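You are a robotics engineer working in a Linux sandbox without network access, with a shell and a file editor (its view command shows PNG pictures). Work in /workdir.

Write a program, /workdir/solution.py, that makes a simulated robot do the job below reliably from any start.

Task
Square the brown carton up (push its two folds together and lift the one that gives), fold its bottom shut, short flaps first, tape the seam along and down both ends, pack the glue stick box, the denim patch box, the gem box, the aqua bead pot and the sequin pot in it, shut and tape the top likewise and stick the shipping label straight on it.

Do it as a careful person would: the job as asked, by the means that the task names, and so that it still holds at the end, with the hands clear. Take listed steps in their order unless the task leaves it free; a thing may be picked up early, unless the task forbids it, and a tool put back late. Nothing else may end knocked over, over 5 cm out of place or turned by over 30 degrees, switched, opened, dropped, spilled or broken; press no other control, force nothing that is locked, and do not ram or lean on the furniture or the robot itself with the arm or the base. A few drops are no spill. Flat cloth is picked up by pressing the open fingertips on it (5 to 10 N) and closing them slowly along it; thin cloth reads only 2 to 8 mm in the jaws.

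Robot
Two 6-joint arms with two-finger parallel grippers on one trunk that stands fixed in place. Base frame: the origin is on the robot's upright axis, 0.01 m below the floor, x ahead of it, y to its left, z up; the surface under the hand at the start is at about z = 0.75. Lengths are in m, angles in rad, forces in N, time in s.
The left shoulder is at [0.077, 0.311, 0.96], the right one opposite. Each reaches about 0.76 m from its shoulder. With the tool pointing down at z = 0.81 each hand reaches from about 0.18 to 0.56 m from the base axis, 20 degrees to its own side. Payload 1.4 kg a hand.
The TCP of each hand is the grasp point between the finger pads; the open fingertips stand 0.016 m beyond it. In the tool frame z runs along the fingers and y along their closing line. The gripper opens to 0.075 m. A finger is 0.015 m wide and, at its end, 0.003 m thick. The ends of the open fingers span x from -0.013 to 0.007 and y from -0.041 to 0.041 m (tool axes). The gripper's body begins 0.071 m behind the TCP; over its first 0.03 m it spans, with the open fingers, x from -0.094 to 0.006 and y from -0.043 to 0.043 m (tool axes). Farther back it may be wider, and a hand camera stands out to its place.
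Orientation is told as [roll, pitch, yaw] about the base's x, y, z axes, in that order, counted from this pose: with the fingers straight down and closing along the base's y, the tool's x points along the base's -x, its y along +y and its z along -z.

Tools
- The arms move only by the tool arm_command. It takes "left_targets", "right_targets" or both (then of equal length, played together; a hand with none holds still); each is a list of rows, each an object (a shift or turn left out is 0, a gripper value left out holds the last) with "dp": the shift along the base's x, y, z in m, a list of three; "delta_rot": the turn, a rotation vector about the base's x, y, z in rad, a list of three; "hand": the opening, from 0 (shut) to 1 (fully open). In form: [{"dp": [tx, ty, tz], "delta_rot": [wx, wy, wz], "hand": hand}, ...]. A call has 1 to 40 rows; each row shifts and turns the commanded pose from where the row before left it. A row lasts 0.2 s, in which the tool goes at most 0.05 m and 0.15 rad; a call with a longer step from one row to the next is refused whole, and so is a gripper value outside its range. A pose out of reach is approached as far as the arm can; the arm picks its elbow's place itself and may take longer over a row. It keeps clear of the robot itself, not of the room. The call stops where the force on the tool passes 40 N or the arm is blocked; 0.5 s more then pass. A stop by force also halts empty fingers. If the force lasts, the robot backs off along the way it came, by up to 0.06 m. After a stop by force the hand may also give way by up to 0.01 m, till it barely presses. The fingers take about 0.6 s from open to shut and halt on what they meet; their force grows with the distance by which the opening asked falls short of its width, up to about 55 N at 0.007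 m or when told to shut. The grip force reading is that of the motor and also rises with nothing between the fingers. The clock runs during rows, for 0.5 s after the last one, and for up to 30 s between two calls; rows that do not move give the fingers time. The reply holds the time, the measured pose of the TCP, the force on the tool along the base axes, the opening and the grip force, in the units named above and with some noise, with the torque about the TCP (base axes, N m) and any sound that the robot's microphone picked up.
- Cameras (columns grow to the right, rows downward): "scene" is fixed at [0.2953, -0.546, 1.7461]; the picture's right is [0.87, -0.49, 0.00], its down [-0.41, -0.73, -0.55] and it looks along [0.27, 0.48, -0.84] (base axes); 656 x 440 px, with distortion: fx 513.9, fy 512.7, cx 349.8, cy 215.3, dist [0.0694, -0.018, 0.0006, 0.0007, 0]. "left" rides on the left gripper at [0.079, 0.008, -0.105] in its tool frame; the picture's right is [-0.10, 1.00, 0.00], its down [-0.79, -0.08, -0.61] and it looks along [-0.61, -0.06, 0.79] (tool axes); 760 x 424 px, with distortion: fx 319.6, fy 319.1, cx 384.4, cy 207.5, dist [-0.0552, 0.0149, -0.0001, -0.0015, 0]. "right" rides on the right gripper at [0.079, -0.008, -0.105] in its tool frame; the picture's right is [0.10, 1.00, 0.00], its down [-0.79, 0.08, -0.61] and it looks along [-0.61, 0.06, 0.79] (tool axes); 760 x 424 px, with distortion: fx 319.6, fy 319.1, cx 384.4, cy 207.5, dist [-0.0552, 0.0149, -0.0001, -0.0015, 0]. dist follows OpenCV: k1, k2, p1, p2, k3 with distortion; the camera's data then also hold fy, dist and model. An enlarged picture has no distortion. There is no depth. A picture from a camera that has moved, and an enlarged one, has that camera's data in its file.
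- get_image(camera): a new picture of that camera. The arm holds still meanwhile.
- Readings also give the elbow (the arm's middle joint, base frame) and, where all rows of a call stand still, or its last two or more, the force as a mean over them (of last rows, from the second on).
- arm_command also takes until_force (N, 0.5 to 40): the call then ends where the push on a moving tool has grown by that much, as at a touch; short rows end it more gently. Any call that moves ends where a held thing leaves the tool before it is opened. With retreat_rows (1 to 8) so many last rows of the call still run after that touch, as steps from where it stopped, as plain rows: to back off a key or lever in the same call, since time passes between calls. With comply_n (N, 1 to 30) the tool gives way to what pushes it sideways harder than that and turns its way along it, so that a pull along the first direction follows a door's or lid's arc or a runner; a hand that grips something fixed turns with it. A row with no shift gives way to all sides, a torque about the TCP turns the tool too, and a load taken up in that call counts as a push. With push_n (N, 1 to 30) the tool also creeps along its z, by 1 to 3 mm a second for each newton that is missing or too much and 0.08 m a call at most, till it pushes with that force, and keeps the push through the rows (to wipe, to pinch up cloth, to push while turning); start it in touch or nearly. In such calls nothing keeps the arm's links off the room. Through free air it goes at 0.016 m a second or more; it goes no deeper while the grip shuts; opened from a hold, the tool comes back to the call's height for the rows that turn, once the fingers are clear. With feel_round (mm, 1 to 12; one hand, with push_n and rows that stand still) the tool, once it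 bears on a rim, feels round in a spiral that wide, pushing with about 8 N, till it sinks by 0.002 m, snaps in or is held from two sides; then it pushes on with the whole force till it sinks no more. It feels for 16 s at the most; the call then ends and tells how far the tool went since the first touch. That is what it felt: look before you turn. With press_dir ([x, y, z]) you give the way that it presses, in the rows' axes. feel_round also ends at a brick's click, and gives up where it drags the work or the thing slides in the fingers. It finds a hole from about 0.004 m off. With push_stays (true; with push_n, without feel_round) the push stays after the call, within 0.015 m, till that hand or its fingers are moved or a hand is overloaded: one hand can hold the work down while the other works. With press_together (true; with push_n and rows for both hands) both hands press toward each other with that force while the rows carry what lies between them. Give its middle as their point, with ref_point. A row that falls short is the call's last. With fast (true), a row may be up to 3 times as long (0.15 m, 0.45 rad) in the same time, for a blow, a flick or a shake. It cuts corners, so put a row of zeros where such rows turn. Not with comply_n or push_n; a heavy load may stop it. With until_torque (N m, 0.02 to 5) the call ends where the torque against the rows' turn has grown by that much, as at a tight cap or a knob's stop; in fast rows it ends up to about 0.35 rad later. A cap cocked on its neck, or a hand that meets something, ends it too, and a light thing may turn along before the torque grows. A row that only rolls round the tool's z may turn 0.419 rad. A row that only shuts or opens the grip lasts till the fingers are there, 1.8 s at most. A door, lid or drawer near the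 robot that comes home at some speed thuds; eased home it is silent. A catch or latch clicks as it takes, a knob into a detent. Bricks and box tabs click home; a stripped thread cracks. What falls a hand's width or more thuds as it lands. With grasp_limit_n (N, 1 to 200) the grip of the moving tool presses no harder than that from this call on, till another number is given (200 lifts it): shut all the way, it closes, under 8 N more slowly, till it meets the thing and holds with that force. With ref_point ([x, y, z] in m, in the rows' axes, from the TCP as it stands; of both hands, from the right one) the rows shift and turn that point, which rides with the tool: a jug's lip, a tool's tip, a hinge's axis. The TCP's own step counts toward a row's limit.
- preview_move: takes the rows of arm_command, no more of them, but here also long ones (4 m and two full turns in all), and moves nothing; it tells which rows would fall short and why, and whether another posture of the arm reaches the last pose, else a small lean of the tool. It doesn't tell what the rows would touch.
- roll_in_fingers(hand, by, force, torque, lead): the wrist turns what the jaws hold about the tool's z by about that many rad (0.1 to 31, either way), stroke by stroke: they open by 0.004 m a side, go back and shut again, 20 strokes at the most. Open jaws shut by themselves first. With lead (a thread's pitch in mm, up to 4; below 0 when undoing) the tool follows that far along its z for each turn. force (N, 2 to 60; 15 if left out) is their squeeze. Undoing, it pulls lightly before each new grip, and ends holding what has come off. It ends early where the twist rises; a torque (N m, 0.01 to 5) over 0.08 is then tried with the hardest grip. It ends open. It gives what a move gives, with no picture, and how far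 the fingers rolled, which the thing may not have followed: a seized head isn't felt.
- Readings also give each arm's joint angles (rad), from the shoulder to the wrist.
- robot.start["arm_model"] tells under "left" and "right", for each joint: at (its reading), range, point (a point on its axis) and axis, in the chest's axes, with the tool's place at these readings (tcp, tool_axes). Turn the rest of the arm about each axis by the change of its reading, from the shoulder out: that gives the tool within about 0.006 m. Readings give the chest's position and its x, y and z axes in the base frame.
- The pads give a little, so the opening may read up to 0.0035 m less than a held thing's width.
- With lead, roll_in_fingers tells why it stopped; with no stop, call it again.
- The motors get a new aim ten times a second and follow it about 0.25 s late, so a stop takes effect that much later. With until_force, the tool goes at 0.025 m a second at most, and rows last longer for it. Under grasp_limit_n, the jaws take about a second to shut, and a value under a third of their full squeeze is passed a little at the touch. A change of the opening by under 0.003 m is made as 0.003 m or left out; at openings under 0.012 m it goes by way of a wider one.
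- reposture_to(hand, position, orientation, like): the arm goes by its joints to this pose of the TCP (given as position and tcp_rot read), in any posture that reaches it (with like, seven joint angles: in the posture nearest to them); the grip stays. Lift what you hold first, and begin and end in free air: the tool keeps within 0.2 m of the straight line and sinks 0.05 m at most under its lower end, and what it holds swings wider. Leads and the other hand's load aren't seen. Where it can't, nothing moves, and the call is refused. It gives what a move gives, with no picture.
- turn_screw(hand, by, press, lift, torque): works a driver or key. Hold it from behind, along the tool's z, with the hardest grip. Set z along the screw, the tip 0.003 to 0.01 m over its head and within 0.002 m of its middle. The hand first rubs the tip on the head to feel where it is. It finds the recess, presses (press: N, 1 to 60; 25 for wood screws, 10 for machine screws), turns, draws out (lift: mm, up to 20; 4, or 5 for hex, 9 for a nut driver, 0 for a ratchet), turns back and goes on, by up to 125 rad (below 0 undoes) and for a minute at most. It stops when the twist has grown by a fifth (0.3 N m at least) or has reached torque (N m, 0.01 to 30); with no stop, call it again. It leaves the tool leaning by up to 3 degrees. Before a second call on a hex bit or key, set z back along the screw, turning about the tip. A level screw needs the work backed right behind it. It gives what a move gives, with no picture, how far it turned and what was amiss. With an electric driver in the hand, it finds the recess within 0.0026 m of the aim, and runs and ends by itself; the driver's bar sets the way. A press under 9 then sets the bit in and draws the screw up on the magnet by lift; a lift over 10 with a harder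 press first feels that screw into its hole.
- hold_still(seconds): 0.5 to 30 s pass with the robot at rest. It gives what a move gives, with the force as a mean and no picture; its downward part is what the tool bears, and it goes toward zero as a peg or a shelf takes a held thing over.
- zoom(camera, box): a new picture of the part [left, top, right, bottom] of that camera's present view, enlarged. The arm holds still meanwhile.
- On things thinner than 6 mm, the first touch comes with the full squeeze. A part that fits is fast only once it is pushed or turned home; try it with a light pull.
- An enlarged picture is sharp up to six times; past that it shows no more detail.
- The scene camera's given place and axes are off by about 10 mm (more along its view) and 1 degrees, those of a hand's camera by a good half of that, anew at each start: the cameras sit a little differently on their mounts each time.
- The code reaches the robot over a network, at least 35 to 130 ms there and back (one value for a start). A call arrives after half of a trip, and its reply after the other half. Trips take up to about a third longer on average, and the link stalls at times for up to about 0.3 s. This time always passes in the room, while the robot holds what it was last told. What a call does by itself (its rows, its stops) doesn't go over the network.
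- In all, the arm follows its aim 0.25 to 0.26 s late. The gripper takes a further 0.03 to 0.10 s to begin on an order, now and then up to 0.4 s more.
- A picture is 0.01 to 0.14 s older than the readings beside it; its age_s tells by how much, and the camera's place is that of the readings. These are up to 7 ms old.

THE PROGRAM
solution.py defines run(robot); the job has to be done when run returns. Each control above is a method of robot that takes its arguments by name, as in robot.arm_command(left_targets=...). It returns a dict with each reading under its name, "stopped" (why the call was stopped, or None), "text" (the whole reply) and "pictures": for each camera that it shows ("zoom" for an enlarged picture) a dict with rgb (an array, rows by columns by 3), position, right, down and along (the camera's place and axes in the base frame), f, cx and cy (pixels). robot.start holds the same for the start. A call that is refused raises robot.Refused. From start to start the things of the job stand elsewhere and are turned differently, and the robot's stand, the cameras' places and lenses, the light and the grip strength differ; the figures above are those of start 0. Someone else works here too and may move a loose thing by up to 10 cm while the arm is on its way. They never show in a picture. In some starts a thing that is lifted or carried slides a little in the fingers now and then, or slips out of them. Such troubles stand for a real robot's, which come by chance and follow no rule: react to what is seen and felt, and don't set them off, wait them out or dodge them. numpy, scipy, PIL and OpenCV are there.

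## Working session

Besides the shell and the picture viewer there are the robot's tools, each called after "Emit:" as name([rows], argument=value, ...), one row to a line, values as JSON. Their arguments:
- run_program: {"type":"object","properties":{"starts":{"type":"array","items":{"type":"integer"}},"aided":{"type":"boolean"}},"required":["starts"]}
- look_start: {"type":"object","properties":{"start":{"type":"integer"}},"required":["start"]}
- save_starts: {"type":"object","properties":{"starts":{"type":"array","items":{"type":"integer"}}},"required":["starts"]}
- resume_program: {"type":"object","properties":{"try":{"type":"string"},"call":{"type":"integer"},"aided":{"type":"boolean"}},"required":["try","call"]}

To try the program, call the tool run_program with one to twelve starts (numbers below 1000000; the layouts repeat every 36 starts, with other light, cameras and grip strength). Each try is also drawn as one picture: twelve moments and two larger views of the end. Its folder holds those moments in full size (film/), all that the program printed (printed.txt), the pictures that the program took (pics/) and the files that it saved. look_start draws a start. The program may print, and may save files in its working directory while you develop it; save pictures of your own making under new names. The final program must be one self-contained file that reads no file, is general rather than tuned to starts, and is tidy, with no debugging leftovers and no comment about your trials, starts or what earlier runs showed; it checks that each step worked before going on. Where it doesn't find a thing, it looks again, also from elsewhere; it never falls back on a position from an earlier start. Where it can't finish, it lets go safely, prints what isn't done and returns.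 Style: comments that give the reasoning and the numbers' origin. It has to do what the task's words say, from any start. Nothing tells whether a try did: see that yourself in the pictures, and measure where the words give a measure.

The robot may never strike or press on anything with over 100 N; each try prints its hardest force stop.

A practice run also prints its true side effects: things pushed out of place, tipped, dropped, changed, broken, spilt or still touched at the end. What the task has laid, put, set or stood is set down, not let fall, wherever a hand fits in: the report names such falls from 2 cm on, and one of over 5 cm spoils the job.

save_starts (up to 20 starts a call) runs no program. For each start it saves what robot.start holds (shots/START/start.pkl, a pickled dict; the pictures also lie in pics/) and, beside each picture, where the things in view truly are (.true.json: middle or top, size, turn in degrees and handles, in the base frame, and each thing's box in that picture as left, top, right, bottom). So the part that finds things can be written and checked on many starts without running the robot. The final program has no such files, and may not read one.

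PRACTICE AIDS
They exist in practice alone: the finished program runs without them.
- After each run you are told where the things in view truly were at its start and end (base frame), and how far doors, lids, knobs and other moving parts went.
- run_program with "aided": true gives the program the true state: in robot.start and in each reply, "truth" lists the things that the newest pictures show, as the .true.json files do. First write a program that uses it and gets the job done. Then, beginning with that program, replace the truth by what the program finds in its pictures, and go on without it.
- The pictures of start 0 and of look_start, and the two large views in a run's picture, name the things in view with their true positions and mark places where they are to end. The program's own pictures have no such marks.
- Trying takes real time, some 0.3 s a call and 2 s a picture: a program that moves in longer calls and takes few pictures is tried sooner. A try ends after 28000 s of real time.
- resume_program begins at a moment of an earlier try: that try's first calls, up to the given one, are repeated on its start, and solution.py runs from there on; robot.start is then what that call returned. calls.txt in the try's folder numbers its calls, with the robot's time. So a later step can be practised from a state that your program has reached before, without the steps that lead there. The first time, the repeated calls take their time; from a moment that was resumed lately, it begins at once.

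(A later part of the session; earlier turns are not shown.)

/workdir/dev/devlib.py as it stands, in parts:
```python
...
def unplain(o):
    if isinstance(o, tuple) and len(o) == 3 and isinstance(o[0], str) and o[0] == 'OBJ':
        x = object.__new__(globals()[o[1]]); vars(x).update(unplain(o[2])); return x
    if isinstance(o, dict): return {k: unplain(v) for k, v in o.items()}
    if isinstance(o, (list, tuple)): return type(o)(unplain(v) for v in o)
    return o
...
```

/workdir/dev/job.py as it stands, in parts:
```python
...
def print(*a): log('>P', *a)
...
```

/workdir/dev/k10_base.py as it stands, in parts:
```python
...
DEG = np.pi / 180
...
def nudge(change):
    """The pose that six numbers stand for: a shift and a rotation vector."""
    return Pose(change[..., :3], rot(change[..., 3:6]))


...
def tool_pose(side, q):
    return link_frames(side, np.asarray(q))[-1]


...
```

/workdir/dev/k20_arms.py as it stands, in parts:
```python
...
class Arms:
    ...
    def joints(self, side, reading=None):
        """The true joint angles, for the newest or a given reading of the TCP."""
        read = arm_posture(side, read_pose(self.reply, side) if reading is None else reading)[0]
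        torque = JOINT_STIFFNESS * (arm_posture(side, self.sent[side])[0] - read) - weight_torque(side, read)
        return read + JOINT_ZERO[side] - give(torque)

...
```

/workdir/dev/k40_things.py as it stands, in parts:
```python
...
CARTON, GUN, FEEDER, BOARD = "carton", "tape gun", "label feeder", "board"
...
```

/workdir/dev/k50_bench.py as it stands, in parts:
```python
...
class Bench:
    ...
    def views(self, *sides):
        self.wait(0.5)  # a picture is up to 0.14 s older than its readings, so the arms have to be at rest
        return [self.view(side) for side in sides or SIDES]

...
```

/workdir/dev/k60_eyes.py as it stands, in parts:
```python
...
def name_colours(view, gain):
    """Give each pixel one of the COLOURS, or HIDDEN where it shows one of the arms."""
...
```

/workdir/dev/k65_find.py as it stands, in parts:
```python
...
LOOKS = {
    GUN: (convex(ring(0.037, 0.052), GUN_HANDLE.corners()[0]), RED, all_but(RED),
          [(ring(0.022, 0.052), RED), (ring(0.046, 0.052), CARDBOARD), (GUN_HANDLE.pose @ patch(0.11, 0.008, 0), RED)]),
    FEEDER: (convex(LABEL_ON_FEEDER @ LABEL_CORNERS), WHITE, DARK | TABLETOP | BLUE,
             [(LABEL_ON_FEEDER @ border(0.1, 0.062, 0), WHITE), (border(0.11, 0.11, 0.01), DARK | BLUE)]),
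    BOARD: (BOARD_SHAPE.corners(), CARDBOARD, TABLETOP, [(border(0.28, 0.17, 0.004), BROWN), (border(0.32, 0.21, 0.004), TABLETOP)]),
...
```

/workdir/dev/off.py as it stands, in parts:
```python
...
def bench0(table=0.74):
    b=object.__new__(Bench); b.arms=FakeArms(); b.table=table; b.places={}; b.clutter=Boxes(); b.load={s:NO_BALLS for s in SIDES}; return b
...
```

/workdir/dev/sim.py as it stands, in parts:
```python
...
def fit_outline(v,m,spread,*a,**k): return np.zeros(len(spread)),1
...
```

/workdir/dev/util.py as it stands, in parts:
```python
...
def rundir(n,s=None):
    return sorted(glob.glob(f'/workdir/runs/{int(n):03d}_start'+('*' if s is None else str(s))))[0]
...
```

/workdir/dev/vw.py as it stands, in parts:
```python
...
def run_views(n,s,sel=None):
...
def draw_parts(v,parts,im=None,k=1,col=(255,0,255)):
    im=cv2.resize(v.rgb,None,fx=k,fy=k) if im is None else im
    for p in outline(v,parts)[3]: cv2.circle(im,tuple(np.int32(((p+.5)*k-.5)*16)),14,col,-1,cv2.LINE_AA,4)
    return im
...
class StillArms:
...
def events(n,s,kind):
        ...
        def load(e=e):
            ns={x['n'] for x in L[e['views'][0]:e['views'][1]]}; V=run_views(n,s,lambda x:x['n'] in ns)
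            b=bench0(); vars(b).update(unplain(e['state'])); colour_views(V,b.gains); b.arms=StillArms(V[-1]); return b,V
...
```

```bash
cd /workdir && cat dev/k20_arms.py && cat dev/k50_bench.py && cat dev/build.py
```

```text
# ----------------------------------------------------------------------------
# Moving the arms
# ----------------------------------------------------------------------------
ROW_TIME, MAX_ROWS, FULL_OPENING = 0.2, 40, 0.075
ROW_LIMIT = vec(0.049, 0.147)
JOINT_STIFFNESS = vec(80, 80, 80, 10, 10, 10)  # N m per rad between command and reading
# Friction leaves each joint this far (rad) behind its command, and farther per N m that it bears.
JOINT_LAG = vec(0.008, 0.007, 0.006, 0.015, 0.013, 0.015)
LAG_PER_TORQUE = vec(0.002, 0.0022, 0.0026, 0.008, 0.012, 0.012)
MAX_TRIM = vec(4, 4, 4, 1.5, 1.5, 0.5) / JOINT_STIFFNESS  # so that a blocked hand presses some 10 N harder at most
# The links give behind their motors, unseen by the readings but seen by the hand cameras.
JOINT_FLEX = vec(0.05, 0.045, 0.02, 0.6, 0.7, 0.85) * DEG  # per N m
JOINT_PLAY = vec(0.14, 0.1, 0.12, 0.03, 0.09, 0.04) * DEG


def give(motor_torque):
    return JOINT_FLEX * motor_torque + JOINT_PLAY * np.tanh(motor_torque / 0.05)


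def hand_value(width):
    return float(np.clip(width / FULL_OPENING, 0, 1))


class Arms:
    """Absolute moves of the true hands on top of the robot's relative rows.

    `aim` is where a hand is wanted. What is `sent` differs from it, joint by joint, by the joint's
    zero offset, by the lag that friction causes in the direction that the joint is `going`, by the
    bend that makes the soft joint exert the wanted `push`, and by a `trim` from the readings.
    """

    def __init__(self, robot):
        self.robot, self.reply = robot, robot.start
        self.width = {side: self.opening(side) for side in SIDES}
        self.point = {side: TIP for side in SIDES}  # where the push acts, in tool axes
        self.burden = {side: (ZERO, ZERO) for side in SIDES}  # the force that holds a load up, and where it acts
        self.berth = 0.0  # grows when the robot cuts a move short to keep clear of itself, so that the next plan differs
        self.aim, self.sent, self.going, self.trim, self.push, self.wanted = {}, {}, {}, {}, {}, {}
        for side in SIDES:
            self.resync(side)

    def resync(self, side):
        """After a stop the robot takes the read pose as its command."""
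        self.sent[side] = read_pose(self.reply, side)
        self.aim[side] = self.pose(side)
        self.going[side], self.trim[side], self.push[side] = np.zeros(6), np.zeros(6), ZERO
        self.wanted[side] = self.joints(side)

    def anchor(self, side):
        """After a row that fell short the robot's command is unknown; this sets it outright. For free air."""
        self.resync(side)
        try:
            self.reply = self.robot.reposture_to(hand=side, position=self.reply[side + "_position"],
                                                 orientation=self.reply[side + "_tcp_rot"],
                                                 like=self.reply[side + "_joint angles"])
        except self.robot.Refused:
            pass

    def joints(self, side, reading=None):
        """The true joint angles, for the newest or a given reading of the TCP."""
        read = arm_posture(side, read_pose(self.reply, side) if reading is None else reading)[0]
        torque = JOINT_STIFFNESS * (arm_posture(side, self.sent[side])[0] - read) - weight_torque(side, read)
        return read + JOINT_ZERO[side] - give(torque)

    def pose(self, side):
        return tool_pose(side, self.joints(side))

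    def force(self, side):
        return np.array(self.reply.get(side + "_mean force", self.reply[side + "_ft_force"]))

    def opening(self, side):
        return self.reply[side + "_gripper_width"]

    def _lead(self, side, goal, push):
        q, room = arm_posture(side, goal)
        if room < -0.05 and room < margin(side, self.aim[side]) - 0.01:
            raise Failed(f"the {side} hand can't reach {np.round(goal.p, 3)}")
        extra = bearing(side, q, [(push, self.point[side]), self.burden[side]])
        torque = extra - weight_torque(side, q)
        q = q + extra / JOINT_STIFFNESS
        change = q - self.wanted[side]
        self.going[side] = np.clip(self.going[side] + change / 0.008, -1, 1)
        self.trim[side] = self.trim[side] * np.exp(-np.abs(change) / 0.2)
        self.aim[side], self.push[side], self.wanted[side] = goal, push, q
        lag = (JOINT_LAG + LAG_PER_TORQUE * np.abs(torque)) * self.going[side] + self.trim[side]
        q = q - JOINT_ZERO[side] + lag + give(torque + lag * JOINT_STIFFNESS)
        return tool_pose(side, np.clip(q, JOINT_LOW + (0.005, 0.005, 0.3, 0.005, 0.005, 0.005), JOINT_HIGH - 0.005))

    def play(self, paths, widths=None, push=None, **options):
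        """Run lists of poses, one per row. `push` gives, per hand, the force that it is to exert by the last row."""
        widths, push = widths or {}, push or {}
        paths = {**{side: [self.aim[side]] for side in {**widths, **push}}, **paths}
        count = max(map(len, paths.values()))
        self.width.update(widths)
        pushes = {side: np.linspace(self.push[side], push.get(side, self.push[side]), count + 1)[1:] for side in paths}
        steps, last = [], dict(self.sent)
        for i in range(count):
            goal = {side: self._lead(side, path[min(i, len(path) - 1)], pushes[side][i])
                    for side, path in paths.items()}
            n = int(max((last[side].gap(goal[side]) / ROW_LIMIT).max() for side in paths)) + 1
            steps += [{side: last[side].toward(goal[side], (k + 1) / n) for side in paths} for k in range(n)]
            last = goal
        for first in range(0, len(steps), MAX_ROWS):
            rows = {side: [] for side in paths}
            for step in steps[first:first + MAX_ROWS]:
                for side, goal in step.items():
                    here, self.sent[side] = self.sent[side], goal
                    rows[side].append({"dp": (goal.p - here.p).tolist(), "delta_rot": here.turn_to(goal).tolist(),
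                                       **({"hand": hand_value(widths[side])} if side in widths else {})})
            self._send(rows, options)

    def _send(self, rows, options):
        self.reply = self.robot.arm_command(**{side + "_targets": rows[side] for side in rows}, **options)
        moving = any("dp" in each[0] for each in rows.values())
        if self.reply["stopped"] or moving and "out of reach" in self.reply["text"]:
            for side in rows:
                self.resync(side)
            self.berth = min(self.berth + 0.003 * ("would meet" in self.reply["text"]), 0.006)
            raise Failed(f"a move was cut short ({self.reply['stopped'] or 'out of reach'})")

    def move(self, goals, widths=None, speed=0.18, **options):
        """Straight moves through one or more waypoints per hand, played together, easing out."""
        goals = {side: [g] if isinstance(g, Pose) and not g.shape else list(g) for side, g in goals.items()}
        count = max(map(len, goals.values()))
        points = {side: stacked([self.aim[side]] + g + g[-1:] * (count - len(g))) for side, g in goals.items()}
        step = (speed * ROW_TIME, min(0.13, 6 * speed * ROW_TIME))
        rows = np.max([(p[:-1].gap(p[1:]) / step).max(-1) for p in points.values()], 0)
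        marks = np.r_[0, np.cumsum(rows + 1e-6)]
        tail = min(0.7, 0.5 * marks[-1])
        cruise = marks[-1] - tail
        times = np.r_[np.linspace(0, cruise, int(cruise) + 2)[1:], cruise + 0.7 * tail, marks[-1]]
        share, leg = np.modf(np.minimum(np.interp(times, marks, np.arange(count + 1)), count - 1e-9))
        leg = leg.astype(int)
        return self.play({side: p[leg].toward(p[leg + 1], share) for side, p in points.items()}, widths, **options)

    def press(self, push, rows=3):
        """Change the pushes without going anywhere."""
        return self.play({side: [self.aim[side]] * rows for side in push}, push=push)

    def jaws(self, widths, **options):
        """Open or shut fingers. A row that does nothing else lasts till they are there."""
        self.width.update(widths)
        self._send({side: [{"hand": hand_value(width)}] for side, width in widths.items()}, options)

    def settle(self, *sides, tolerance=0.002, tries=4):
        """Trim the commands until the hands are at their aims. For hands that nothing fixed holds back."""
        for _ in range(tries):
            off = [side for side in sides if length(self.pose(side).p - self.aim[side].p) > tolerance]
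            if not off:
                return
            for side in off:
                error = arm_posture(side, self.aim[side])[0] - self.joints(side)
                # A joint that is led the right way and still short needs more lead.
                self.trim[side] = np.clip(self.trim[side] + error * np.where(self.going[side] * error > 0, 0.8, 0.3), -MAX_TRIM, MAX_TRIM)
                self.going[side] = np.clip(self.going[side] + error / 0.008, -1, 1)
            self.play({side: [self.aim[side]] * 2 for side in off})


# ----------------------------------------------------------------------------
# The bench: what is known about the table, and moves that respect it
# ----------------------------------------------------------------------------
REST = {side: Pose((0.27, -MIRROR[side] * 0.46, 1.02), down(0, 15 * DEG)) for side in SIDES}


def leverage(name, pose):
    """Where a hand that holds a thing pushes, and with what force and where it holds it up. Only the tape gun's weight counts."""
    return (pose @ ROLLER, (GUN_WEIGHT * EZ, pose @ GUN_CENTRE)) if name == GUN else (TIP, (ZERO, ZERO))


class Bench:
    def __init__(self, robot):
        self.robot, self.arms = robot, Arms(robot)
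        self.mounts = {side: read_pose(robot.start, side).inv() @ camera_pose(robot.start["pictures"][side], side) for side in SIDES}
        self.mount_errors, self.gains = dict.fromkeys(SIDES, Pose()), {}
        self.table, self.carton = 0.75, None
        self.places = {}  # pose of each thing in SHAPES that stands on the table
        # Until the table has been surveyed, all that is low over it or far back counts as taken.
        self.clutter = Boxes.spanning((0.15, 1.2, -1, 1, 0.7, 0.845), (0.56, 1.2, -1, 1, 0.7, 1.05))
        self.edge = Pose()  # on the table's front edge, x pointing across the table
        self.load = {side: NO_BALLS for side in SIDES}
        self.gun_home, self.packed = None, set()
        self.let_go_at = ZERO  # where a hand last parted with a thing
        self.label_grip = None  # the right fingertips' pose on the label while they hold it
        self.held = {}  # for each loaded hand: the thing's name, its pose in the hand and the place that it came from

    def supposing(self, **changes):
        other = copy.copy(self)
        vars(other).update(changes)
        return other

    def without(self, thing):
        return self.supposing(places={name: place for name, place in self.places.items() if name != thing})

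    def view(self, side):
        picture = self.robot.get_image(camera=side)["pictures"][side]
        reading = {side: camera_pose(picture, side) @ self.mounts[side].inv()}
        view = View(picture, side, {k: self.arms.joints(k, reading.get(k)) for k in SIDES}, {k: self.arms.opening(k) for k in SIDES},
                    self.mounts[side] @ self.mount_errors[side])
        if side in self.gains:
            name_colours(view, self.gains[side])
        return view

    def views(self, *sides):
        self.wait(0.5)  # a picture is up to 0.14 s older than its readings, so the arms have to be at rest
        return [self.view(side) for side in sides or SIDES]

    def look(self, at, eyes, distance):
        """Views of a point, each hand's from about the direction that `eyes` gives for it."""
        azimuth, elevation, far, roll = grid(np.arange(0, 360, 20) * DEG, np.arange(15, 90, 10) * DEG, (0.8, 1, 1.2), np.arange(-180, 180, 20) * DEG)
        out = vec(np.cos(azimuth) * np.cos(elevation), np.sin(azimuth) * np.cos(elevation), np.sin(elevation))
        # The point is to show above the fingers, which fill much of the picture's lower half.
        cameras = Pose(at + out * distance * far[:, None], axes(-out, np.cross(EZ, out)) @ rot(EZ, roll) @ rot(EX, -0.2))
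        options = {}
        for side, eye in eyes.items():
            tools = cameras @ (self.mounts[side] @ self.mount_errors[side]).inv()
            detour = length(arm_posture(side, tools)[0] - arm_posture(side, self.arms.aim[side])[0])
            options[side] = tools[:, None], (10 * (1 - out @ unit(eye)) + 10 * (far - 1) ** 2 + 0.15 * detour
                                             + excess(self.obstacles().distance(tools.p), 0.09, -0.02))
        openings = {side: self.arms.width[side] if len(self.load[side]) else FULL_OPENING for side in eyes}
        self.travel(step_of(self.choose("look at the work", options, openings), 0), openings)
        return self.views(*eyes)

    def slab(self):
        return Boxes.spanning((0.15, 1.2, -1, 1, self.table - 0.1, self.table))

    def things(self, names):
        return sum((SHAPES[name].at(self.places[name]) for name in names if name in self.places), Boxes())

    def obstacles(self):
        return self.clutter + self.things(self.places) + self.slab() + (self.carton.boxes() if self.carton else Boxes())

    def arm(self, side, opening=None, push=None):
        """An arm as it is now, or with another opening or push."""
        point, burden = leverage(*self.held.get(side, (None, None))[:2])
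        return Arm(side, self.arms.width[side] if opening is None else opening, self.load[side],
                   [(self.arms.push[side] if push is None else push, point), burden], self.arms.berth)

    def free_air(self, side, opening=None):
        return Space(self.arm(side, opening), self.obstacles(), other=self.arm(OTHER[side]).at(self.arms.aim[OTHER[side]]))

    def weigh(self, options, openings, cartons=None, touched=(CARTON,), alone=False, pushes=()):
        """Score and plan: the best stroke for each hand in `options` (strokes and their costs), the hands keeping clear of each other.

        `openings` and `pushes` hold for whole strokes or step by step. `cartons` lists the carton's boxes step by step, and
        `touched` names what the fingertips may meet. With `alone`, the other hand will be out of the way.
        """
        steps = next(iter(options.values()))[0].shape[1]
        work, avoid = self.slab() + self.things(touched), self.clutter + self.things(set(self.places) - set(touched))
        scenes = [(avoid, work + boxes) if CARTON in touched else (avoid + boxes, work) for boxes in cartons or [self.carton.boxes()] * steps]
        openings, pushes = {**self.arms.width, **openings}, {**self.arms.push, **dict(pushes)}
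        arms = {side: [self.arm(side, *state) for state in zip(np.broadcast_to(openings[side], steps), np.broadcast_to(pushes[side], (steps, 3)))]
                for side in SIDES}

        def best(side, beside):
            others = [None] * steps if beside is None else map(Arm.at, arms[OTHER[side]], beside)
            index, score = best_stroke([Space(arm, *scene, other) for arm, scene, other in zip(arms[side], scenes, others)], *options[side])
            return options[side][0][index], score

        plans = []
        for first in options:
            second = OTHER[first]
            stroke, score = best(first, None if alone or second in options else [self.arms.aim[second]] * steps)
            plans.append((score, {first: stroke}))
            if second in options:
                answer, more = best(second, stroke)
                plans[-1] = score + more, {first: stroke, second: answer}
        return min(plans, key=lambda scored: scored[0])

    def decide(self, what, plans):
        score, plan = min(plans, key=lambda scored: scored[0])
        if score >= HOPELESS:
            raise Failed(f"there is no way to {what}")
        return plan

    def choose(self, what, *args, **kwargs):
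        return self.decide(what, [self.weigh(*args, **kwargs)])

    def travel(self, goals, widths=None):
        """Bring the hands to their goals through free air, one after the other. Jaws shut beforehand and open afterwards."""
        arms = self.arms
        for side, goal in goals.items():
            width = (widths or {}).get(side, arms.width[side])
            if width < arms.width[side]:
                arms.jaws({side: width})
            space = self.free_air(side)
            if OTHER[side] in list(goals)[1:] and Space(space.arm, Boxes(), other=space.other).spare(arm_posture(side, goal)[0]) < 0.01:
                self.rest(OTHER[side])
                space = self.free_air(side)
            with contextlib.suppress(Failed):
                arms.move({side: space.route(arms.aim[side], goal)})
            self.check_hold(side)
            if length(arms.aim[side].p - goal.p) > 1e-4 or (arms.pose(side).gap(goal) > (0.012, 0.06)).any():
                arms.anchor(side)
                arms.move({side: space.route(arms.aim[side], goal)})
                self.check_hold(side)
            if width > arms.width[side]:
                arms.jaws({side: width})

    def check_hold(self, side):
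        """Jaws that have lost what they held run shut."""
        if side in self.held and self.arms.opening(side) < 0.015:
            raise Failed(f"the {self.forget_hold(side)} is no longer in the {side} hand")

    def note_hold(self, side, name, pose, origin):
        self.held[side], self.load[side] = (name, pose, origin), SHAPES[name].at(pose).balls()
        self.arms.point[side], self.arms.burden[side] = leverage(name, pose)

    def forget_hold(self, side):
        self.load[side], (self.arms.point[side], self.arms.burden[side]) = NO_BALLS, leverage(None, None)
        self.let_go_at = self.arms.aim[side].p
        return self.held.pop(side)[0]

    def take(self, side, name, at, width, force):
        """From just above it, grip a thing where it is `width` wide, and lift it."""
        self.arms.move({side: self.arms.aim[side].toward(at, 0.4)}, speed=0.06)
        self.arms.settle(side)
        self.arms.move({side: at}, speed=0.05)
        self.arms.jaws({side: 0}, grasp_limit_n=force)
        require(-0.005 < self.arms.opening(side) - width < 0.006, f"the jaws missed the {name}")
        origin = self.places.pop(name)
        self.note_hold(side, name, at.inv() @ origin, origin)
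        self.arms.move({side: at.shifted(0.045 * EZ)}, speed=0.06)
        self.check_hold(side)

    def set_down(self, side, place):
        at = place @ self.held[side][1].inv()
        self.travel({side: at.shifted(0.04 * EZ)})
        self.arms.move({side: at}, speed=0.05)
        self.places[self.forget_hold(side)] = place
        self.arms.press({side: ZERO})
        self.arms.jaws({side: self.arms.opening(side) + 0.025})
        self.arms.move({side: at @ Pose(-0.06 * EZ)}, speed=0.1)

    def touch_table(self, goals):
        """Set the fingertips on the table under their goals. Returns the shifts by which it is higher than the pictures said."""
        low = {side: goal.shifted((self.table - 0.004 - (goal @ TIP)[2]) * EZ) for side, goal in goals.items()}
        self.arms.move({side: pose.shifted(0.022 * EZ) for side, pose in low.items()}, speed=0.06)
        self.arms.settle(*goals, tolerance=0.003, tries=3)
        self.arms.move(low, speed=0.04)
        return {side: np.clip((self.arms.pose(side) @ TIP)[2] - self.table, -0.004, 0.006) * EZ for side in goals}

    def withdraw(self, side):
        """Draw a hand straight away from whatever it is at, upward or backward."""
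        here = self.arms.aim[side]
        ways = unit(np.vstack([vec(*grid(*[(-1, 0, 1)] * 3)) + 0.6 * (EZ - here.R[:, 2]), EZ, -here.R[:, 2]]))
        strokes = here.shifted(ways[:, None] * np.linspace(0.01, 0.06, 6)[:, None])
        space = self.free_air(side, self.arms.opening(side))
        q, room = arm_posture(side, strokes)
        if space.spare(arm_posture(side, here)[0]) < 0.01:
            spare = np.minimum(space.spare(q), 0.01)
            merit = spare.mean(1) + 3 * spare.min(1) + np.minimum(room.min(1), 0) + 0.005 * ways @ (EZ - here.R[:, 2])
            self.arms.move({side: strokes[merit.argmax()]}, speed=0.06)

    def rest(self, *sides):
        self.travel({side: REST[side] for side in sides or SIDES})

    def wait(self, seconds):
        for part in np.diff(np.linspace(0, seconds, int(seconds // 30) + 2)):
            self.arms.reply = self.robot.hold_still(seconds=float(part))


def step_of(plan, index):
    return {side: stroke[index] for side, stroke in plan.items()}


# Joint angles in degrees, mirrored for the two arms. Between them the views cover the whole table, and
# they show the well-textured back of the room with each joint near both ends of its travel.
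SURVEY = DEG * np.array([
    (-40, -10, 95, 65, 75, -60), (-30, 0, 85, 75, 95, -75), (30, 0, 80, 75, 80, -15), (20, 20, 55, 75, 80, -15),
    (25, 10, 65, 75, 95, 55), (25, -5, 95, 70, 80, 60), (5, 0, 105, 70, 20, 55), (-40, 0, 150, 70, 15, 35),
    (-40, -20, 155, -10, 25, -45), (-35, -15, 150, -35, 65, -40), (50, -15, 150, -15, 130, 10),
    (30, 10, 160, -65, 120, -100), (45, -20, 125, 60, 145, -95), (0, -10, 100, 60, 130, 0)])


def calibrate(bench):
    """Look round with both hands and measure the errors of their readings. Returns the corrected views and the features seen."""
    arms, views = bench.arms, []

    def assume(errors):
        for side, error in zip(SIDES, errors):
            arms.sent[side] = arms.sent[side].shifted(error[12:] - ROOT_SHIFT[side])
            JOINT_ZERO[side], bench.mount_errors[side], ROOT_SHIFT[side] = error[:6], nudge(error[6:12]), error[12:]
            arms.aim[side] = arms.pose(side)

    assume(np.zeros((2, len(ARM_ERROR))))
    bench.rest()
    for q in SURVEY:
        bench.travel({side: tool_pose(side, q) for side in SIDES}, dict.fromkeys(SIDES, 0))
        views += bench.views()
    errors, features = adjust_bundle(views, bench.mounts)
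    assume(errors)
    for view in views:
        view.joints = {side: q + JOINT_ZERO[side] for side, q in view.joints.items()}
        view.pose = tool_pose(view.side, view.joints[view.side]) @ bench.mounts[view.side] @ bench.mount_errors[view.side]
    return views, features
import sys,glob,pickle,json,os
exp=sys.argv[1]
src=''.join(open(f).read() for f in sorted(glob.glob('/workdir/dev/k[0-9]*.py')))
res=None;n=0;sc=None
START=int(sys.argv[2]); KNOWN={}
for f in glob.glob(f'/workdir/shots/{START%36}/pics/*.true.json'):
    d=json.load(open(f))
    for t in (d if isinstance(d,list) else d.get('things',d)): KNOWN[t['name']]=t
for f in glob.glob(f'/workdir/runs/019_start{START}/hist.pkl'):
    for h in pickle.load(open(f,'rb')):
        for t in h.get('truth') or []: KNOWN[t['name']]=t
TABLE=KNOWN['glue stick box']['foot_top_z'][0]-0.008
if len(sys.argv)>3:
    d=glob.glob(f'/workdir/runs/{int(sys.argv[3]):03d}_start{START}*')[0]; n=int(sys.argv[4])
    H=[h for h in pickle.load(open(d+'/hist.pkl','rb')) if h['n']<=n]
    truth={}
    for h in H:
        for t in h.get('truth') or []: truth[t['name']]=t
    rep=[h for h in H if 'left_position' in h][-1]
    st=pickle.load(open(d+'/states.pkl','rb')).get(n)
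    res=pickle.dumps({**{k:H[-1][k] for k in ('aim','sent','going','trim','push','wanted','offset','width','point','burden','root') if k in H[-1]},'reply':rep,'truth':truth,'state':st})
    s=int(os.path.basename(d).split('start')[1].split('_')[0])
    f=d+'/pics/000_scene.json'
    sc=json.load(open(f if os.path.exists(f) else f'/workdir/shots/{s}/pics/000_scene.json'))
    print('resume',os.path.basename(d),n)
src+=f"\nRESUME={res!r}\nRESUME_N={n}\nSCENE0={sc!r}\nSTART={START}\nKNOWN={KNOWN!r}\nTABLE={TABLE}\n"+open('/workdir/dev/devlib.py').read()+'\n'+''.join(open('/workdir/dev/'+e).read() for e in exp.split(','))
open('/workdir/solution.py','w').write(src)
compile(src,'solution.py','exec')
```

```bash
cd /workdir && cat dev/job.py | head -120; grep -n "GOOD_FIT" dev/k*.py | head; grep -h -i "gun" runs/069_start40/log.txt | cut -c1-200 | head -30
```

```text
# ---- whole job with vision checked against (and, with SUBST, mended by) the truth ----
SUBST = True; LAST = 12; FIRST = None
def print(*a): log('>P', *a)
def mm(v): return np.round(1000 * np.asarray(v)).astype(int)
def fresh(robot, n0):
    robot.seen = set().union(*[e['truth'] for e in VIEWLOG[n0:]]); return robot.seen
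def truth_carton(b, n0, guess):
    r = b.robot
    if sum(k.startswith('brown carton') for k in fresh(r, n0)) < 4: return None
    t = true_carton(r, guess.changed(guess.pose.shifted(-b.off))); return t.changed(t.pose.shifted(b.off))
def differ(a, t):
    d, w, f = a.middle.p - t.middle.p, length(a.middle.turn_to(t.middle)) / DEG, (a.flaps - t.flaps) / DEG
    c = (a.corner - t.corner) / DEG
    return f"d{mm(d)} r{w:.0f} c{c:.0f} f{np.round(f[:, :].ravel()[np.abs(f).argmax()]):.0f}@{np.abs(f).argmax()}", length(d[:2]) > 0.012 or w > 6 or abs(c) > 8 or np.abs(f).max() > 14
def show(c):
    m = c.middle.p
    return f"({m[0]:.3f},{m[1]:.3f},{c.lid.yaw / DEG - 90:.0f}) up{c.up} c{c.corner / DEG:.0f} " + ' '.join(','.join(f'{a / DEG:.0f}' for a in e) for e in c.flaps)
_find_carton, _has_moved, _locate, _check_gun = find_carton, has_moved, locate, check_gun_in_hand
def find_carton(b, *g):
    n0, exp, err, views = len(VIEWLOG), b.carton, None, []
    try: views = _find_carton(b, *g)
    except Failed as e: err = e
    t = truth_carton(b, n0, exp)
    EVENTS.append(dict(kind='carton', n=b.robot.n, views=(n0, len(VIEWLOG)), exp=plain(exp), guesses=plain(g), got=plain(b.carton), truth=plain(t), step=b.step, state=b.robot.state_fn()))
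    if t is not None:
        text, bad = differ(b.carton, t)
        log(f'> #{b.robot.n} C', show(t), '| moved', differ(t, exp)[0], '| seen', text, 'BAD' * int(bad), err or '')
        if SUBST and (bad or err):
            t.flaps[(exp.flaps == np.pi / 2) & (np.abs(t.flaps - np.pi / 2) < 0.1)] = np.pi / 2
            if t.up is not None: t = t.put(Pose(t.middle.p, axes(t.pose.R[:, 2] * (1, 1, 0), EZ * t.pose.R[2, 0])), b.table)
            b.carton, err = t, None
    if err: raise err
    return views
def has_moved(b, name, sides):
    n0, exp = len(VIEWLOG), b.carton; st = b.robot.state_fn()
    out = _has_moved(b, name, sides)
    EVENTS.append(dict(kind='moved', name=name, n=b.robot.n, views=(n0, n0 + (len(sides) or 2)), out=out, step=b.step, state=st))
    if out: log(f'> #{b.robot.n} has_moved', name)
    return out
def locate(b, names, views, near, reach=None):
    st = b.robot.state_fn(); ok = _locate(b, names, views, near, reach); name = ([n for n in names if n in b.places] + names)[0]
    if len(names) > 1: EVENTS.append(dict(kind='lost', name=names[0], n=b.robot.n, views=(len(VIEWLOG) - len(views), len(VIEWLOG)), step=b.step, state=st))
    if hasattr(b, 'off') and b.robot.truth:
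        t = true_place(b.robot, ITEM_OF.get(name, name)).shifted(b.off); p = b.places.get(name, t); d = p.p - t.p
        w = 0 if 'pot' in name else wrap(p.yaw - t.yaw, np.pi if name in ITEM_SIZES else 2 * np.pi) / DEG
        log('>' if not ok or length(d) > 0.006 or abs(w) > 4 or len(names) > 1 else '-', f'#{b.robot.n} locate', name, ok, mm(d), round(w), *([t.p, b.robot.truth[names[0]]['tilt']] if len(names) > 1 else []))
    return ok
@contextlib.contextmanager
def reporting(what):
    try: yield
    except Exception as e:
        print(f"While {what}: {e}.")
        if type(e).__name__ not in ('Failed', 'Refused'): log('> BUG', traceback.format_exc()[-700:])
def check_gun_in_hand(b):
    was = b.held[RIGHT][1] if RIGHT in b.held else None; n0 = len(VIEWLOG); st = b.robot.state_fn()
    _check_gun(b); now = b.held[RIGHT][1]
    EVENTS.append(dict(kind='gun', n=b.robot.n, views=(n0, len(VIEWLOG)), step=b.step, state=st))
    s = ''
    if 'red tape gun' in fresh(b.robot, n0): s = 'handle err ' + str(mm(b.arms.pose(RIGHT) @ now @ (-0.129, -0.027, 0.029) - b.off - b.robot.truth['red tape gun']['handles'][0]))
    log(f'> #{b.robot.n} gun roller', mm(now @ ROLLER - was @ ROLLER), s)
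def experiment(robot, A):
    b = DevBench(robot, A)
    for k, step in list(enumerate(JOB + [TIDYING]))[getattr(b, 'step', 0) if FIRST is None else FIRST:LAST + 1]:
        b.step = k; robot.states[robot.n] = robot.state_fn(); log(f'> STEP {k} #{robot.n} t={A.reply["t"]:.0f}')
        ok = attempt(b, *step)
        if k == 0 and ok and robot.truth:
            robot.seen = set(robot.truth); d = {n: p.p - true_place(robot, n).p for n, p in b.places.items()}; d[CARTON] = b.carton.middle.p - true_carton(robot).middle.p
            b.off = vec(*np.median(list(d.values()), 0)[:2], d[CARTON][2])
            log('> off', mm(b.off), 'worst', max((mm(length((v - b.off)[:2])), n) for n, v in d.items()))
        if not ok: log('> GAVE UP', k); break
    else: b.step = LAST + 1; log(f'> END #{robot.n} t={A.reply["t"]:.0f}')
    if LAST == 12 and ok: back_off(b)
dev/k65_find.py:35:GOOD_FIT = 0.45
dev/k65_find.py:48:        if quality > (GOOD_FIT if reach or length(place.p - near.p) > 0.006 else 0.25):
dev/k65_find.py:69:    if quality > GOOD_FIT:
dev/k65_find.py:71:    return quality > GOOD_FIT
dev/k80_tape.py:30:    if quality > GOOD_FIT:
dev/k90_label.py:79:        if quality > GOOD_FIT:
- park the tape gun 0.0
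- take the tape gun 0.1
> #81 locate tape gun True [7 0 0] 0
> #81 has_moved tape gun
- take the tape gun 0.1
> #85 locate tape gun True [ 6 -2  0] 0
- take the tape gun 0.0
- #342 locate tape gun True [-1 -3  0] 0
> #342 has_moved tape gun
- take the tape gun 0.0
- #346 locate tape gun True [ 0 -4  0] 0
> #359 gun roller [1 0 3] handle err [10  4 -1]
- take the tape gun 0.0
- #880 locate tape gun True [ 0 -2  0] 0
> #880 has_moved tape gun
- take the tape gun 0.0
- #884 locate tape gun True [-1 -2  0] 0
> #896 gun roller [ 2  1 -9] handle err [ 6  4 -2]
- take the tape gun 0.0
- #967 locate tape gun True [ 0 -4  0] 0
> #967 has_moved tape gun
- take the tape gun 0.0
- #971 locate tape gun True [ 0 -4  0] 0
> #985 gun roller [0 0 0] handle err [ 25 -34  48]
- take the tape gun 0.0
> #1021 locate tape gun False [-64 -35   0] 1
> #1025 locate tape gun True [7 0 0] -1
> #1025 has_moved tape gun
- take the tape gun 0.4
- #1030 locate tape gun True [ 0 -5  0] 0
```

```bash
cd /workdir && cat dev/vw.py | head -70; sed -n 1,110p dev/k65_find.py
```

```text
exec(open('/workdir/dev/off.py').read())
import time
_src=open('/workdir/dev/devlib.py').read()
exec(_src[_src.index('def true_flat'):_src.index('OFFSETS =')]); exec(_src[_src.index('def plain'):_src.index('class DevBench')])
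log=print
class TR:
    def __init__(s,truth,table): s.truth=truth; s.seen=set(truth); s.table=table
def bench_at(n,s,call=None):
    S=pickle.load(open(rundir(n,s)+'/states.pkl','rb')); b=bench0(); vars(b).update(unplain(S[max(k for k in S if call is None or k<=call)])); return b
def run_views(n,s,sel=None):
    d=rundir(n,s); L=pickle.load(open(d+'/views.pkl','rb')); H=hist(n,s); b=bench_at(n,s)
    shots=[h for h in H if h['call'] in('get_image','zoom')]
    fs=sorted(glob.glob(d+'/pics/*.png'),key=lambda f:int(os.path.basename(f).split('_')[0]))[-len(shots):]
    F={h['n']:(f,h) for h,f in zip(shots,fs)}; V=[]
    off=H[-1]['offset']; ROOT_SHIFT.update(H[-1].get('root',{}))
    if int(n)==59:
        E,b.features=pickle.load(open(f'/workdir/dev/cal/cal{s}.pkl','rb')); off={}
        for k,x in zip(SIDES,E): off[k],b.mount_errors[k],ROOT_SHIFT[k]=x[:6],nudge(x[6:12]),x[12:]
    run_views.bench=b
    for e in L:
        if sel and not sel(e): continue
        f,h=F[e['n']]; k=e['side']
        v=View(loadpic(f),k,{m:q+off[m]-h['offset'][m] for m,q in((k,e['q']),(OTHER[k],e['other']))},e['opening'],b.mounts[k]@b.mount_errors[k]); v.e=e; v.file=f; V.append(v)
    return V
def survey_truth(V):
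    T={}
    for v in V: T.update(v.e['truth'])
    z=np.mean([T[k]['foot_top_z'][0] for k in ('order board','label feeder') if k in T]+[T['gem box']['centre'][2]-0.021,T['shipping label']['centre'][2]-0.0753,T['brown carton back wall']['centre'][2]-0.0115])
    r=TR(T,z); return z,true_carton(r),{k:true_place(r,k) for k in SHAPES}
def draw(v,boxes,col=(255,0,255),im=None,k=1):
    im=v.rgb.copy() if im is None else im
    for c in v.project(boxes.corners()):
        for i in range(8):
            for j in (1,2,4):
                if not i&j and np.abs(c[[i,i|j]]).max()<5000: cv2.line(im,*[tuple(np.int32(((c[m]+.5)*k-.5)*16)) for m in (i,i|j)],col,1,cv2.LINE_AA,4)
    return im
def ortho(V,frame,x,y,res,pick='median'):
    P=frame@vec(np.arange(*x,res)[::-1,None],np.arange(*y,res)[None,::-1],0); out=[]
    for v in V:
        px=v.project(P).astype(np.float32); im=cv2.remap(v.rgb,px,None,cv2.INTER_LINEAR).astype(np.float32)
        u,w=px[...,0],px[...,1]; ok=(u>1)&(u<758)&(w>1)&(w<400)&(w<165+1.5*np.abs(u-385))&(unit(v.pose.p-P)@frame.R[:,2]>0.6); im[~ok]=np.nan; out.append(im)
    import warnings; warnings.simplefilter('ignore')
    return np.nan_to_num(np.nanmedian(out,0)).astype(np.uint8)
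def colour_views(V,gain=None,z=0.74):
    gain=gain or {k:white_balance([v for v in V if v.side==k][:14],z) for k in SIDES}
    for v in V: name_colours(v,gain[v.side])
    return gain
def draw_parts(v,parts,im=None,k=1,col=(255,0,255)):
    im=cv2.resize(v.rgb,None,fx=k,fy=k) if im is None else im
    for p in outline(v,parts)[3]: cv2.circle(im,tuple(np.int32(((p+.5)*k-.5)*16)),14,col,-1,cv2.LINE_AA,4)
    return im
PAL={HIDDEN:(0,0,0),MIXED:(0,255,255),DARK:(70,70,70),WHITE:(255,255,255),TABLETOP:(120,170,140),GREEN:(0,200,0),BROWN:(160,110,60),ORANGE:(255,130,0),YELLOW:(255,255,0),RED:(255,0,0),PINK:(255,120,200),PURPLE:(140,0,200),BLUE:(0,60,255)}
def painted(v):
    im=np.zeros_like(v.rgb)
    for k,c in PAL.items(): im[v.colours==k]=c
    return im
def crop(im,px,w=120,h=90,k=2):
    u,t=np.int32(px); u=np.clip(u,w//2,im.shape[1]-w//2); t=np.clip(t,h//2,im.shape[0]-h//2)
    return cv2.resize(im[t-h//2:t+h//2,u-w//2:u+w//2],None,fx=k,fy=k,interpolation=cv2.INTER_NEAREST)
def trace(n,s,a,z):
    "yields call number, true carton (in my frame), true-ish hand poses"
    H=hist(n,s); b=bench_at(n,s,a); c=b.carton.changed(b.carton.pose.shifted(-b.off))
    for h in H:
        if not a<=h['n']<=z or 'left_position' not in h: continue
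        JOINT_ZERO.update(h['offset']); ROOT_SHIFT.update(h['root'])
        A=object.__new__(Arms); A.reply=h; A.sent={k:Pose(*v) for k,v in h['sent'].items()}
        T={t['name']:t for t in h.get('truth') or []}
        if sum(k.startswith('brown carton') for k in T)>=4: c=true_carton(TR(T,b.table),c)
        yield h,c.changed(c.pose.shifted(b.off)),{k:A.pose(k) for k in SIDES}
def mm(v): return np.round(1000*np.asarray(v)).astype(int)


# ----------------------------------------------------------------------------
# Finding the things of the job
# ----------------------------------------------------------------------------
ITEM_COLOURS = dict(zip(ITEMS, (GREEN, PURPLE, PINK | RED, BLUE, YELLOW)))


def look_of_item(name):
    """Upright, a box is told by the white field on it and a pot by its white lid."""
    (long, wide, high), colour = ITEM_SIZES[name], ITEM_COLOURS[ITEM_OF[name]]
    parts, pattern = SHAPES[name].corners(), [(patch(0.7 * long, 0.4 * wide, high), colour)]
    if "pot" in name and name.endswith(ON_ITS_SIDE):
        parts = convex(Pose(high / 2 * EZ, rot(EX, np.pi / 2)) @ ring(long / 2 - 0.001, (-wide / 2, wide / 2)))
    elif "pot" in name:
        parts = convex(ring(long / 2, vec(0, 0.008) + (high - 0.008) * (name in ITEMS)), ring(long / 2 - 0.002, (0, high)))
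        if name in ITEMS:
            pattern = [(patch(long / 2, long / 2, high), WHITE), (ring(long / 4, 0.004), colour)]
    elif name in ITEMS:
        rim = colour | CARDBOARD * (colour == YELLOW)  # from afar a thin yellow rim blurs into the board
        return (convex(border(0.88 * long, 0.58 * wide, high)), WHITE, all_but(WHITE),
                [(border(long - 0.005, wide - 0.008, high), rim), (patch(0.8 * long, 0.4 * wide, high), WHITE)])
    return parts, colour | WHITE | DARK, CARDBOARD | TABLETOP, pattern


# What each thing looks like: its telling parts, the colours inside and outside their outline, and a pattern to search for.
# From afar the glue stick box's thin yellow rim blurs into the board, so it is sought last.
LOOKS = {
    GUN: (convex(ring(0.037, 0.052), GUN_HANDLE.corners()[0]), RED, all_but(RED),
          [(ring(0.022, 0.052), RED), (ring(0.046, 0.052), CARDBOARD), (GUN_HANDLE.pose @ patch(0.11, 0.008, 0), RED)]),
    FEEDER: (convex(LABEL_ON_FEEDER @ LABEL_CORNERS), WHITE, DARK | TABLETOP | BLUE,
             [(LABEL_ON_FEEDER @ border(0.1, 0.062, 0), WHITE), (border(0.11, 0.11, 0.01), DARK | BLUE)]),
    BOARD: (BOARD_SHAPE.corners(), CARDBOARD, TABLETOP, [(border(0.28, 0.17, 0.004), BROWN), (border(0.32, 0.21, 0.004), TABLETOP)]),
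    **{name: look_of_item(name) for name in ITEM_SIZES}}
GOOD_FIT = 0.45


def sight(bench, name, views, near, reach=None):
    """Where and how well the views show a thing, if at all: about at the pose `near`, or within `reach` of that point."""
    parts, inside, outside, pattern = LOOKS[name]
    others = bench.carton.boxes() + bench.things(set(bench.places) - {name, BOARD})
    for _ in range(3 if reach else 1):
        place = search(views, pattern, planar(*near[:2], bench.table + 0.004, 0), reach, np.arange(-180, 180, 10) * DEG, others) if reach else near
        foot = vec(*place.p[:2], bench.table)
        on_board = name in ITEM_SIZES and bench.things([BOARD]).distance(foot) < 0.001
        place, quality = fit_place(views, parts, Pose(foot + on_board * BOARD_HEIGHT * EZ, place.R), inside, outside, others)
        # From close by much of a thing is in shade, so less is asked where it only has to be confirmed.
        if quality > (GOOD_FIT if reach or length(place.p - near.p) > 0.006 else 0.25):
            return place, quality
        others += SHAPES[name].at(place)  # something that only looks like it
    return None, 0


def locate(bench, names, views, near, reach=None):
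    """Note the place of the one among `names` that the views show best. Returns whether they show any."""
    name, place, quality = max(((name, *sight(bench, name, views, near, reach)) for name in names), key=lambda fit: fit[2])
    if quality:
        bench.places[name] = place
    return quality > 0


def locate_flat_carton(bench, views, height):
    """The same for the flat carton, which also tells the table's height if that is known only within `height`."""
    flat, long, wide = Carton(Pose((0, SHORT / 2, CARD))), 2 * (HINGE[0] + FLAP), LONG + SHORT
    pattern = [(patch(long - 0.03, wide - 0.03, 0.008), BROWN), (border(long + 0.03, wide + 0.03, 0), TABLETOP)]
    others = bench.things(bench.places)
    place = search(views, pattern, Pose((0.5, 0, bench.table)), 0.5, np.arange(-90, 90, 5) * DEG, others)
    place, quality = fit_place(views, flat.boxes().corners(), place, CARDBOARD, TABLETOP, others, height)
    if quality > GOOD_FIT:
        bench.table, bench.carton = place.p[2], flat.changed(place @ flat.pose)
    return quality > GOOD_FIT


def map_table(bench, views, features):
    """The table's front edge, and boxes round all else that is on it."""
    known = bench.carton.boxes() + bench.things(bench.places)
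    colours = [colours_beside(view, known) for view in views]
    cells = vec(np.arange(0.1, 0.9, 0.01)[:, None], np.arange(-0.8, 0.8, 0.01), bench.table)
    bare, covered = [agreement(views, colours, cells, wanted) for wanted in (TABLETOP, all_but(TABLETOP))]
    # The edge is the line behind which most of the bare table lies, and least else.
    edges = planar(*grid(np.arange(0.1, 0.4, 0.005), [0], [bench.table], np.arange(-15, 16) * DEG))
    bench.edge = max(edges, key=lambda edge: (bare - covered)[:35][(edge.inv() @ cells[:35])[..., 0] > 0].sum())
    taken = ndimage.binary_opening((bare < 0.1) & (covered > 0.3) & ((bench.edge.inv() @ cells)[..., 0] > 0.02), np.ones((3, 3)))
    # Cloth lies up to 0.09 high. What is taller shows by its features.
    tall = features[(features[:, 2] > bench.table + 0.06) & (length(features - (0.6, 0, bench.table)) < 0.8) & (features[:, 0] > 0.4)]
    points = np.vstack([cells[taken] + 0.05 * EZ, tall[(length(tall[:, None] - tall) < 0.05).sum(1) > 4]])
    # What is white all along the table's end is a wall.
    white = cells[0, (agreement(views, colours, cells, WHITE | DARK)[25:55] > 0.6).mean(0) > 0.5, 1]
    walls = Boxes.spanning(*[(0, 1.2, *sorted((beyond[np.abs(beyond).argmin()], 2 * beyond[0])), 0, 2)
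                             for beyond in (white[white > 0.55], white[white < -0.55]) if len(beyond) > 3])
    points = points[((known + walls).distance(points * (1, 1, 0) + bench.table * EZ) > 0.02) & (points[:, 0] < 0.9)]
    block = np.unique(np.floor((points[:, 1:] - (0, bench.table)) / 0.1), axis=0, return_inverse=True)[1].ravel()
    parts = [points[block == k] for k in np.unique(block)]
    bench.clutter = walls + Boxes.spanning(*[np.c_[part.min(0) - (0.005, 0.01, 0.05), part.max(0) + (0.02, 0.01, 0.04)]
                                             for part in parts if length(part[:, :2]).min() < 0.87])


def survey(bench):
    views, features = calibrate(bench)
    bench.gains = {side: white_balance(views[SIDES.index(side)::2], bench.table) for side in SIDES}
    for view in views:
        name_colours(view, bench.gains[view.side])
    for turn in (15 * DEG, -15 * DEG, None):
        bench.places, missing = {}, CARTON
        if locate_flat_carton(bench, views, 0.02):
            missing = " and the ".join(name for name in (GUN, FEEDER, BOARD, *ITEMS) if not locate(bench, [name], views, (0.5, 0), 0.7))
        if not missing:
            return map_table(bench, views, features)
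        require(turn, f"the {missing} can't be seen")
        for q in SURVEY[1:7]:
```

```bash
cd /workdir && grep -n "def events" -A8 dev/*.py | head -20; cat > /tmp/gq.py <<'EOF'
import sys
__name__='x'
exec(open('/workdir/dev/vw.py').read())
ims=[]
for run,starts in (('069',(36,38,39,40,41,42,44,46,48,49,51,52)),):
  for s in starts:
    E=pickle.load(open(rundir(run,s)+'/events.pkl','rb'))
    L=pickle.load(open(rundir(run,s)+'/views.pkl','rb'))
    out=[]
    for e in E:
        if e['kind']!='gun': continue
        ns=[x['n'] for x in L[e['views'][0]:e['views'][1]]]
        V=run_views(run,s,lambda x:x['n'] in ns)
        b=bench0(); vars(b).update(unplain(e['state']))
        for v in V: name_colours(v,b.gains[v.side])
        (_, pose, origin), (parts, inside, outside, _) = b.held[RIGHT], LOOKS[GUN]
        hand=tool_pose(RIGHT,V[0].joints[RIGHT])
        x,q=fit_outline(V, lambda x: hand @ nudge(x) @ pose @ parts[:1], (0.008, 0.002, 0.006, 0.01, 0.06, 0.01), inside, outside, reaches=(40, 30, 20, 10, 5, 5))
        out.append(f"{q:.2f}/{x[4]/DEG:.0f}")
        if s==40: ims.append(cv2.resize(draw_parts(V[0],hand @ nudge(x) @ pose @ parts[:1]),None,fx=.5,fy=.5))
    print(s,*out)
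cv2.imwrite('/workdir/dev/m.png',np.hstack(ims)[...,::-1])
EOF
python3 /tmp/gq.py
```

```text
dev/vw.py:74:def events(n,s,kind):
dev/vw.py-75-    "yields event, bench at that time, its coloured views"
dev/vw.py-76-    E=pickle.load(open(rundir(n,s)+'/events.pkl','rb')); L=pickle.load(open(rundir(n,s)+'/views.pkl','rb'))
dev/vw.py-77-    for e in E:
dev/vw.py-78-        if e['kind']!=kind: continue
dev/vw.py-79-        def load(e=e):
dev/vw.py-80-            ns={x['n'] for x in L[e['views'][0]:e['views'][1]]}; V=run_views(n,s,lambda x:x['n'] in ns)
dev/vw.py-81-            b=bench0(); vars(b).update(unplain(e['state'])); colour_views(V,b.gains); b.arms=StillArms(V[-1]); return b,V
dev/vw.py-82-        yield unplain({k:v for k,v in e.items() if k!='state'}),load
36 0.83/3 0.81/1
38 0.87/-0 0.85/1
39 0.85/1 0.89/-0 0.81/1
40 0.84/-1 0.86/2 0.13/1 0.84/1 0.87/0
41 0.88/-0 0.86/0 0.89/-1
42 0.86/1 0.87/-1
44 0.88/0 0.77/2
46 0.84/0 0.80/1 0.73/1 0.73/1
48 0.82/1 0.73/0
49 0.88/1 0.82/0
51 0.85/1 0.79/1
52 0.84/-1 0.69/1
```

View /workdir/dev/m.png

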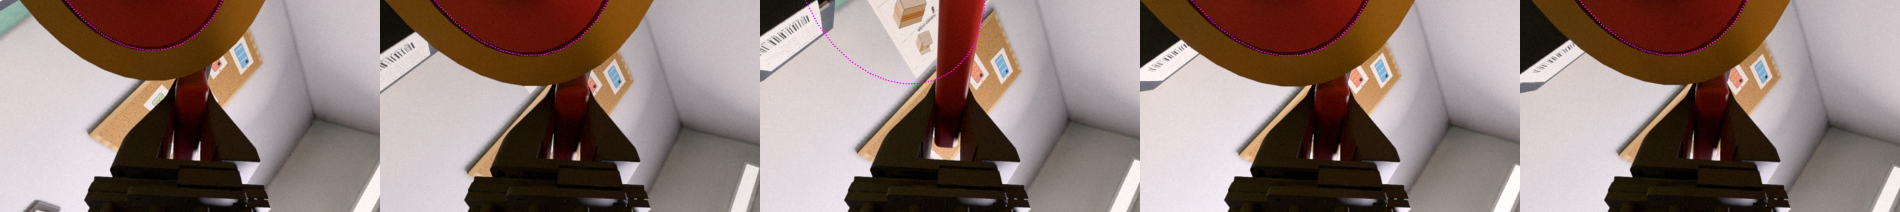

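```bash
cd /workdir && grep -n '^>' runs/069_start49/log.txt | sed -n '/STEP 10/,$p' | cut -c1-170; cat dev/Q | head -20
```

```text
931:> STEP 10 #902 t=1961
963:> #933 C (0.441,-0.033,49) up1 c91 90,90,90,90 53,88,53,88 | moved d[1 7 0] r1 c-1 f9@5 | seen d[1 0 0] r0 c1 f-9@5  
971:> #938 has_moved tape gun
982:>P While taping the top: a move was cut short (stopped in row 7 (right hand): the held thing left the tool; the commanded pose is now the measured one).
996:> #960 C (0.441,-0.033,49) up1 c91 90,90,90,90 53,88,53,88 | moved d[-1  0  0] r0 c-1 f9@5 | seen d[ 1 -1  0] r0 c0 f-9@5  
1012:> tape the seam 3.2
1020:> #979 gun roller [ 4 -1 -5] handle err [-2 -1 -4]
1069:> #1024 C (0.441,-0.033,49) up1 c91 90,90,90,90 90,90,90,90 | moved d[-2  2  0] r0 c-0 f-0@3 | seen d[1 0 0] r0 c-0 f0@3  
1070:> STEP 11 #1024 t=2192
1074:> #1029 C (0.441,-0.033,49) up1 c91 90,90,90,90 90,90,90,90 | moved d[-1  0  0] r0 c0 f-0@3 | seen d[1 0 0] r0 c-0 f0@3  
1156:> #1105 C (0.443,-0.031,46) up1 c91 90,90,90,90 90,90,90,90 | moved d[2 2 0] r2 c0 f-0@3 | seen d[ 1 -1  0] r0 c-0 f0@3  
1157:> STEP 12 #1105 t=2334
1165:> #1110 locate tape gun True [-7 -8  0] 0
1166:> #1110 has_moved tape gun
1172:> #1114 locate tape gun True [-8 -8  0] 0
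1179:>P While putting the tape gun back: a move was cut short (stopped in row 7 (right hand): the held thing left the tool; the commanded pose is now the measured one).
1193:> #1134 C (0.443,-0.031,46) up1 c91 90,90,90,90 90,90,90,90 | moved d[-1  1  0] r0 c0 f-0@3 | seen d[ 0 -1  0] r0 c-0 f0@3  
1206:> #1144 locate tape gun True [-7 -7  0] 0
1207:> #1144 has_moved tape gun
1213:> #1148 locate tape gun True [-8 -8  0] 0
1222:>P While putting the tape gun back: a move was cut short (stopped in row 7 (right hand): the held thing left the tool; the commanded pose is now the measured one).
1236:> #1170 C (0.443,-0.031,46) up1 c91 90,90,90,90 90,90,90,90 | moved d[0 1 0] r0 c0 f-0@3 | seen d[ 1 -1  0] r0 c-0 f0@3  
1247:> #1178 locate tape gun True [-9 -6  0] 0
1248:> #1178 has_moved tape gun
1254:> #1182 locate tape gun True [-10  -7   0] 0
1268:> #1195 locate tape gun True [ 5 -4  0] -1
1269:> END #1195 t=2472
#!/bin/bash
W=${W:-230} /workdir/dev/P "$@" | grep -v repo | sed -E 's/ r\[[-0-9 ]*\]//g; s/ w\.0//g; s/ W=[0-9.]*$//; s/\| seen.*//'
```

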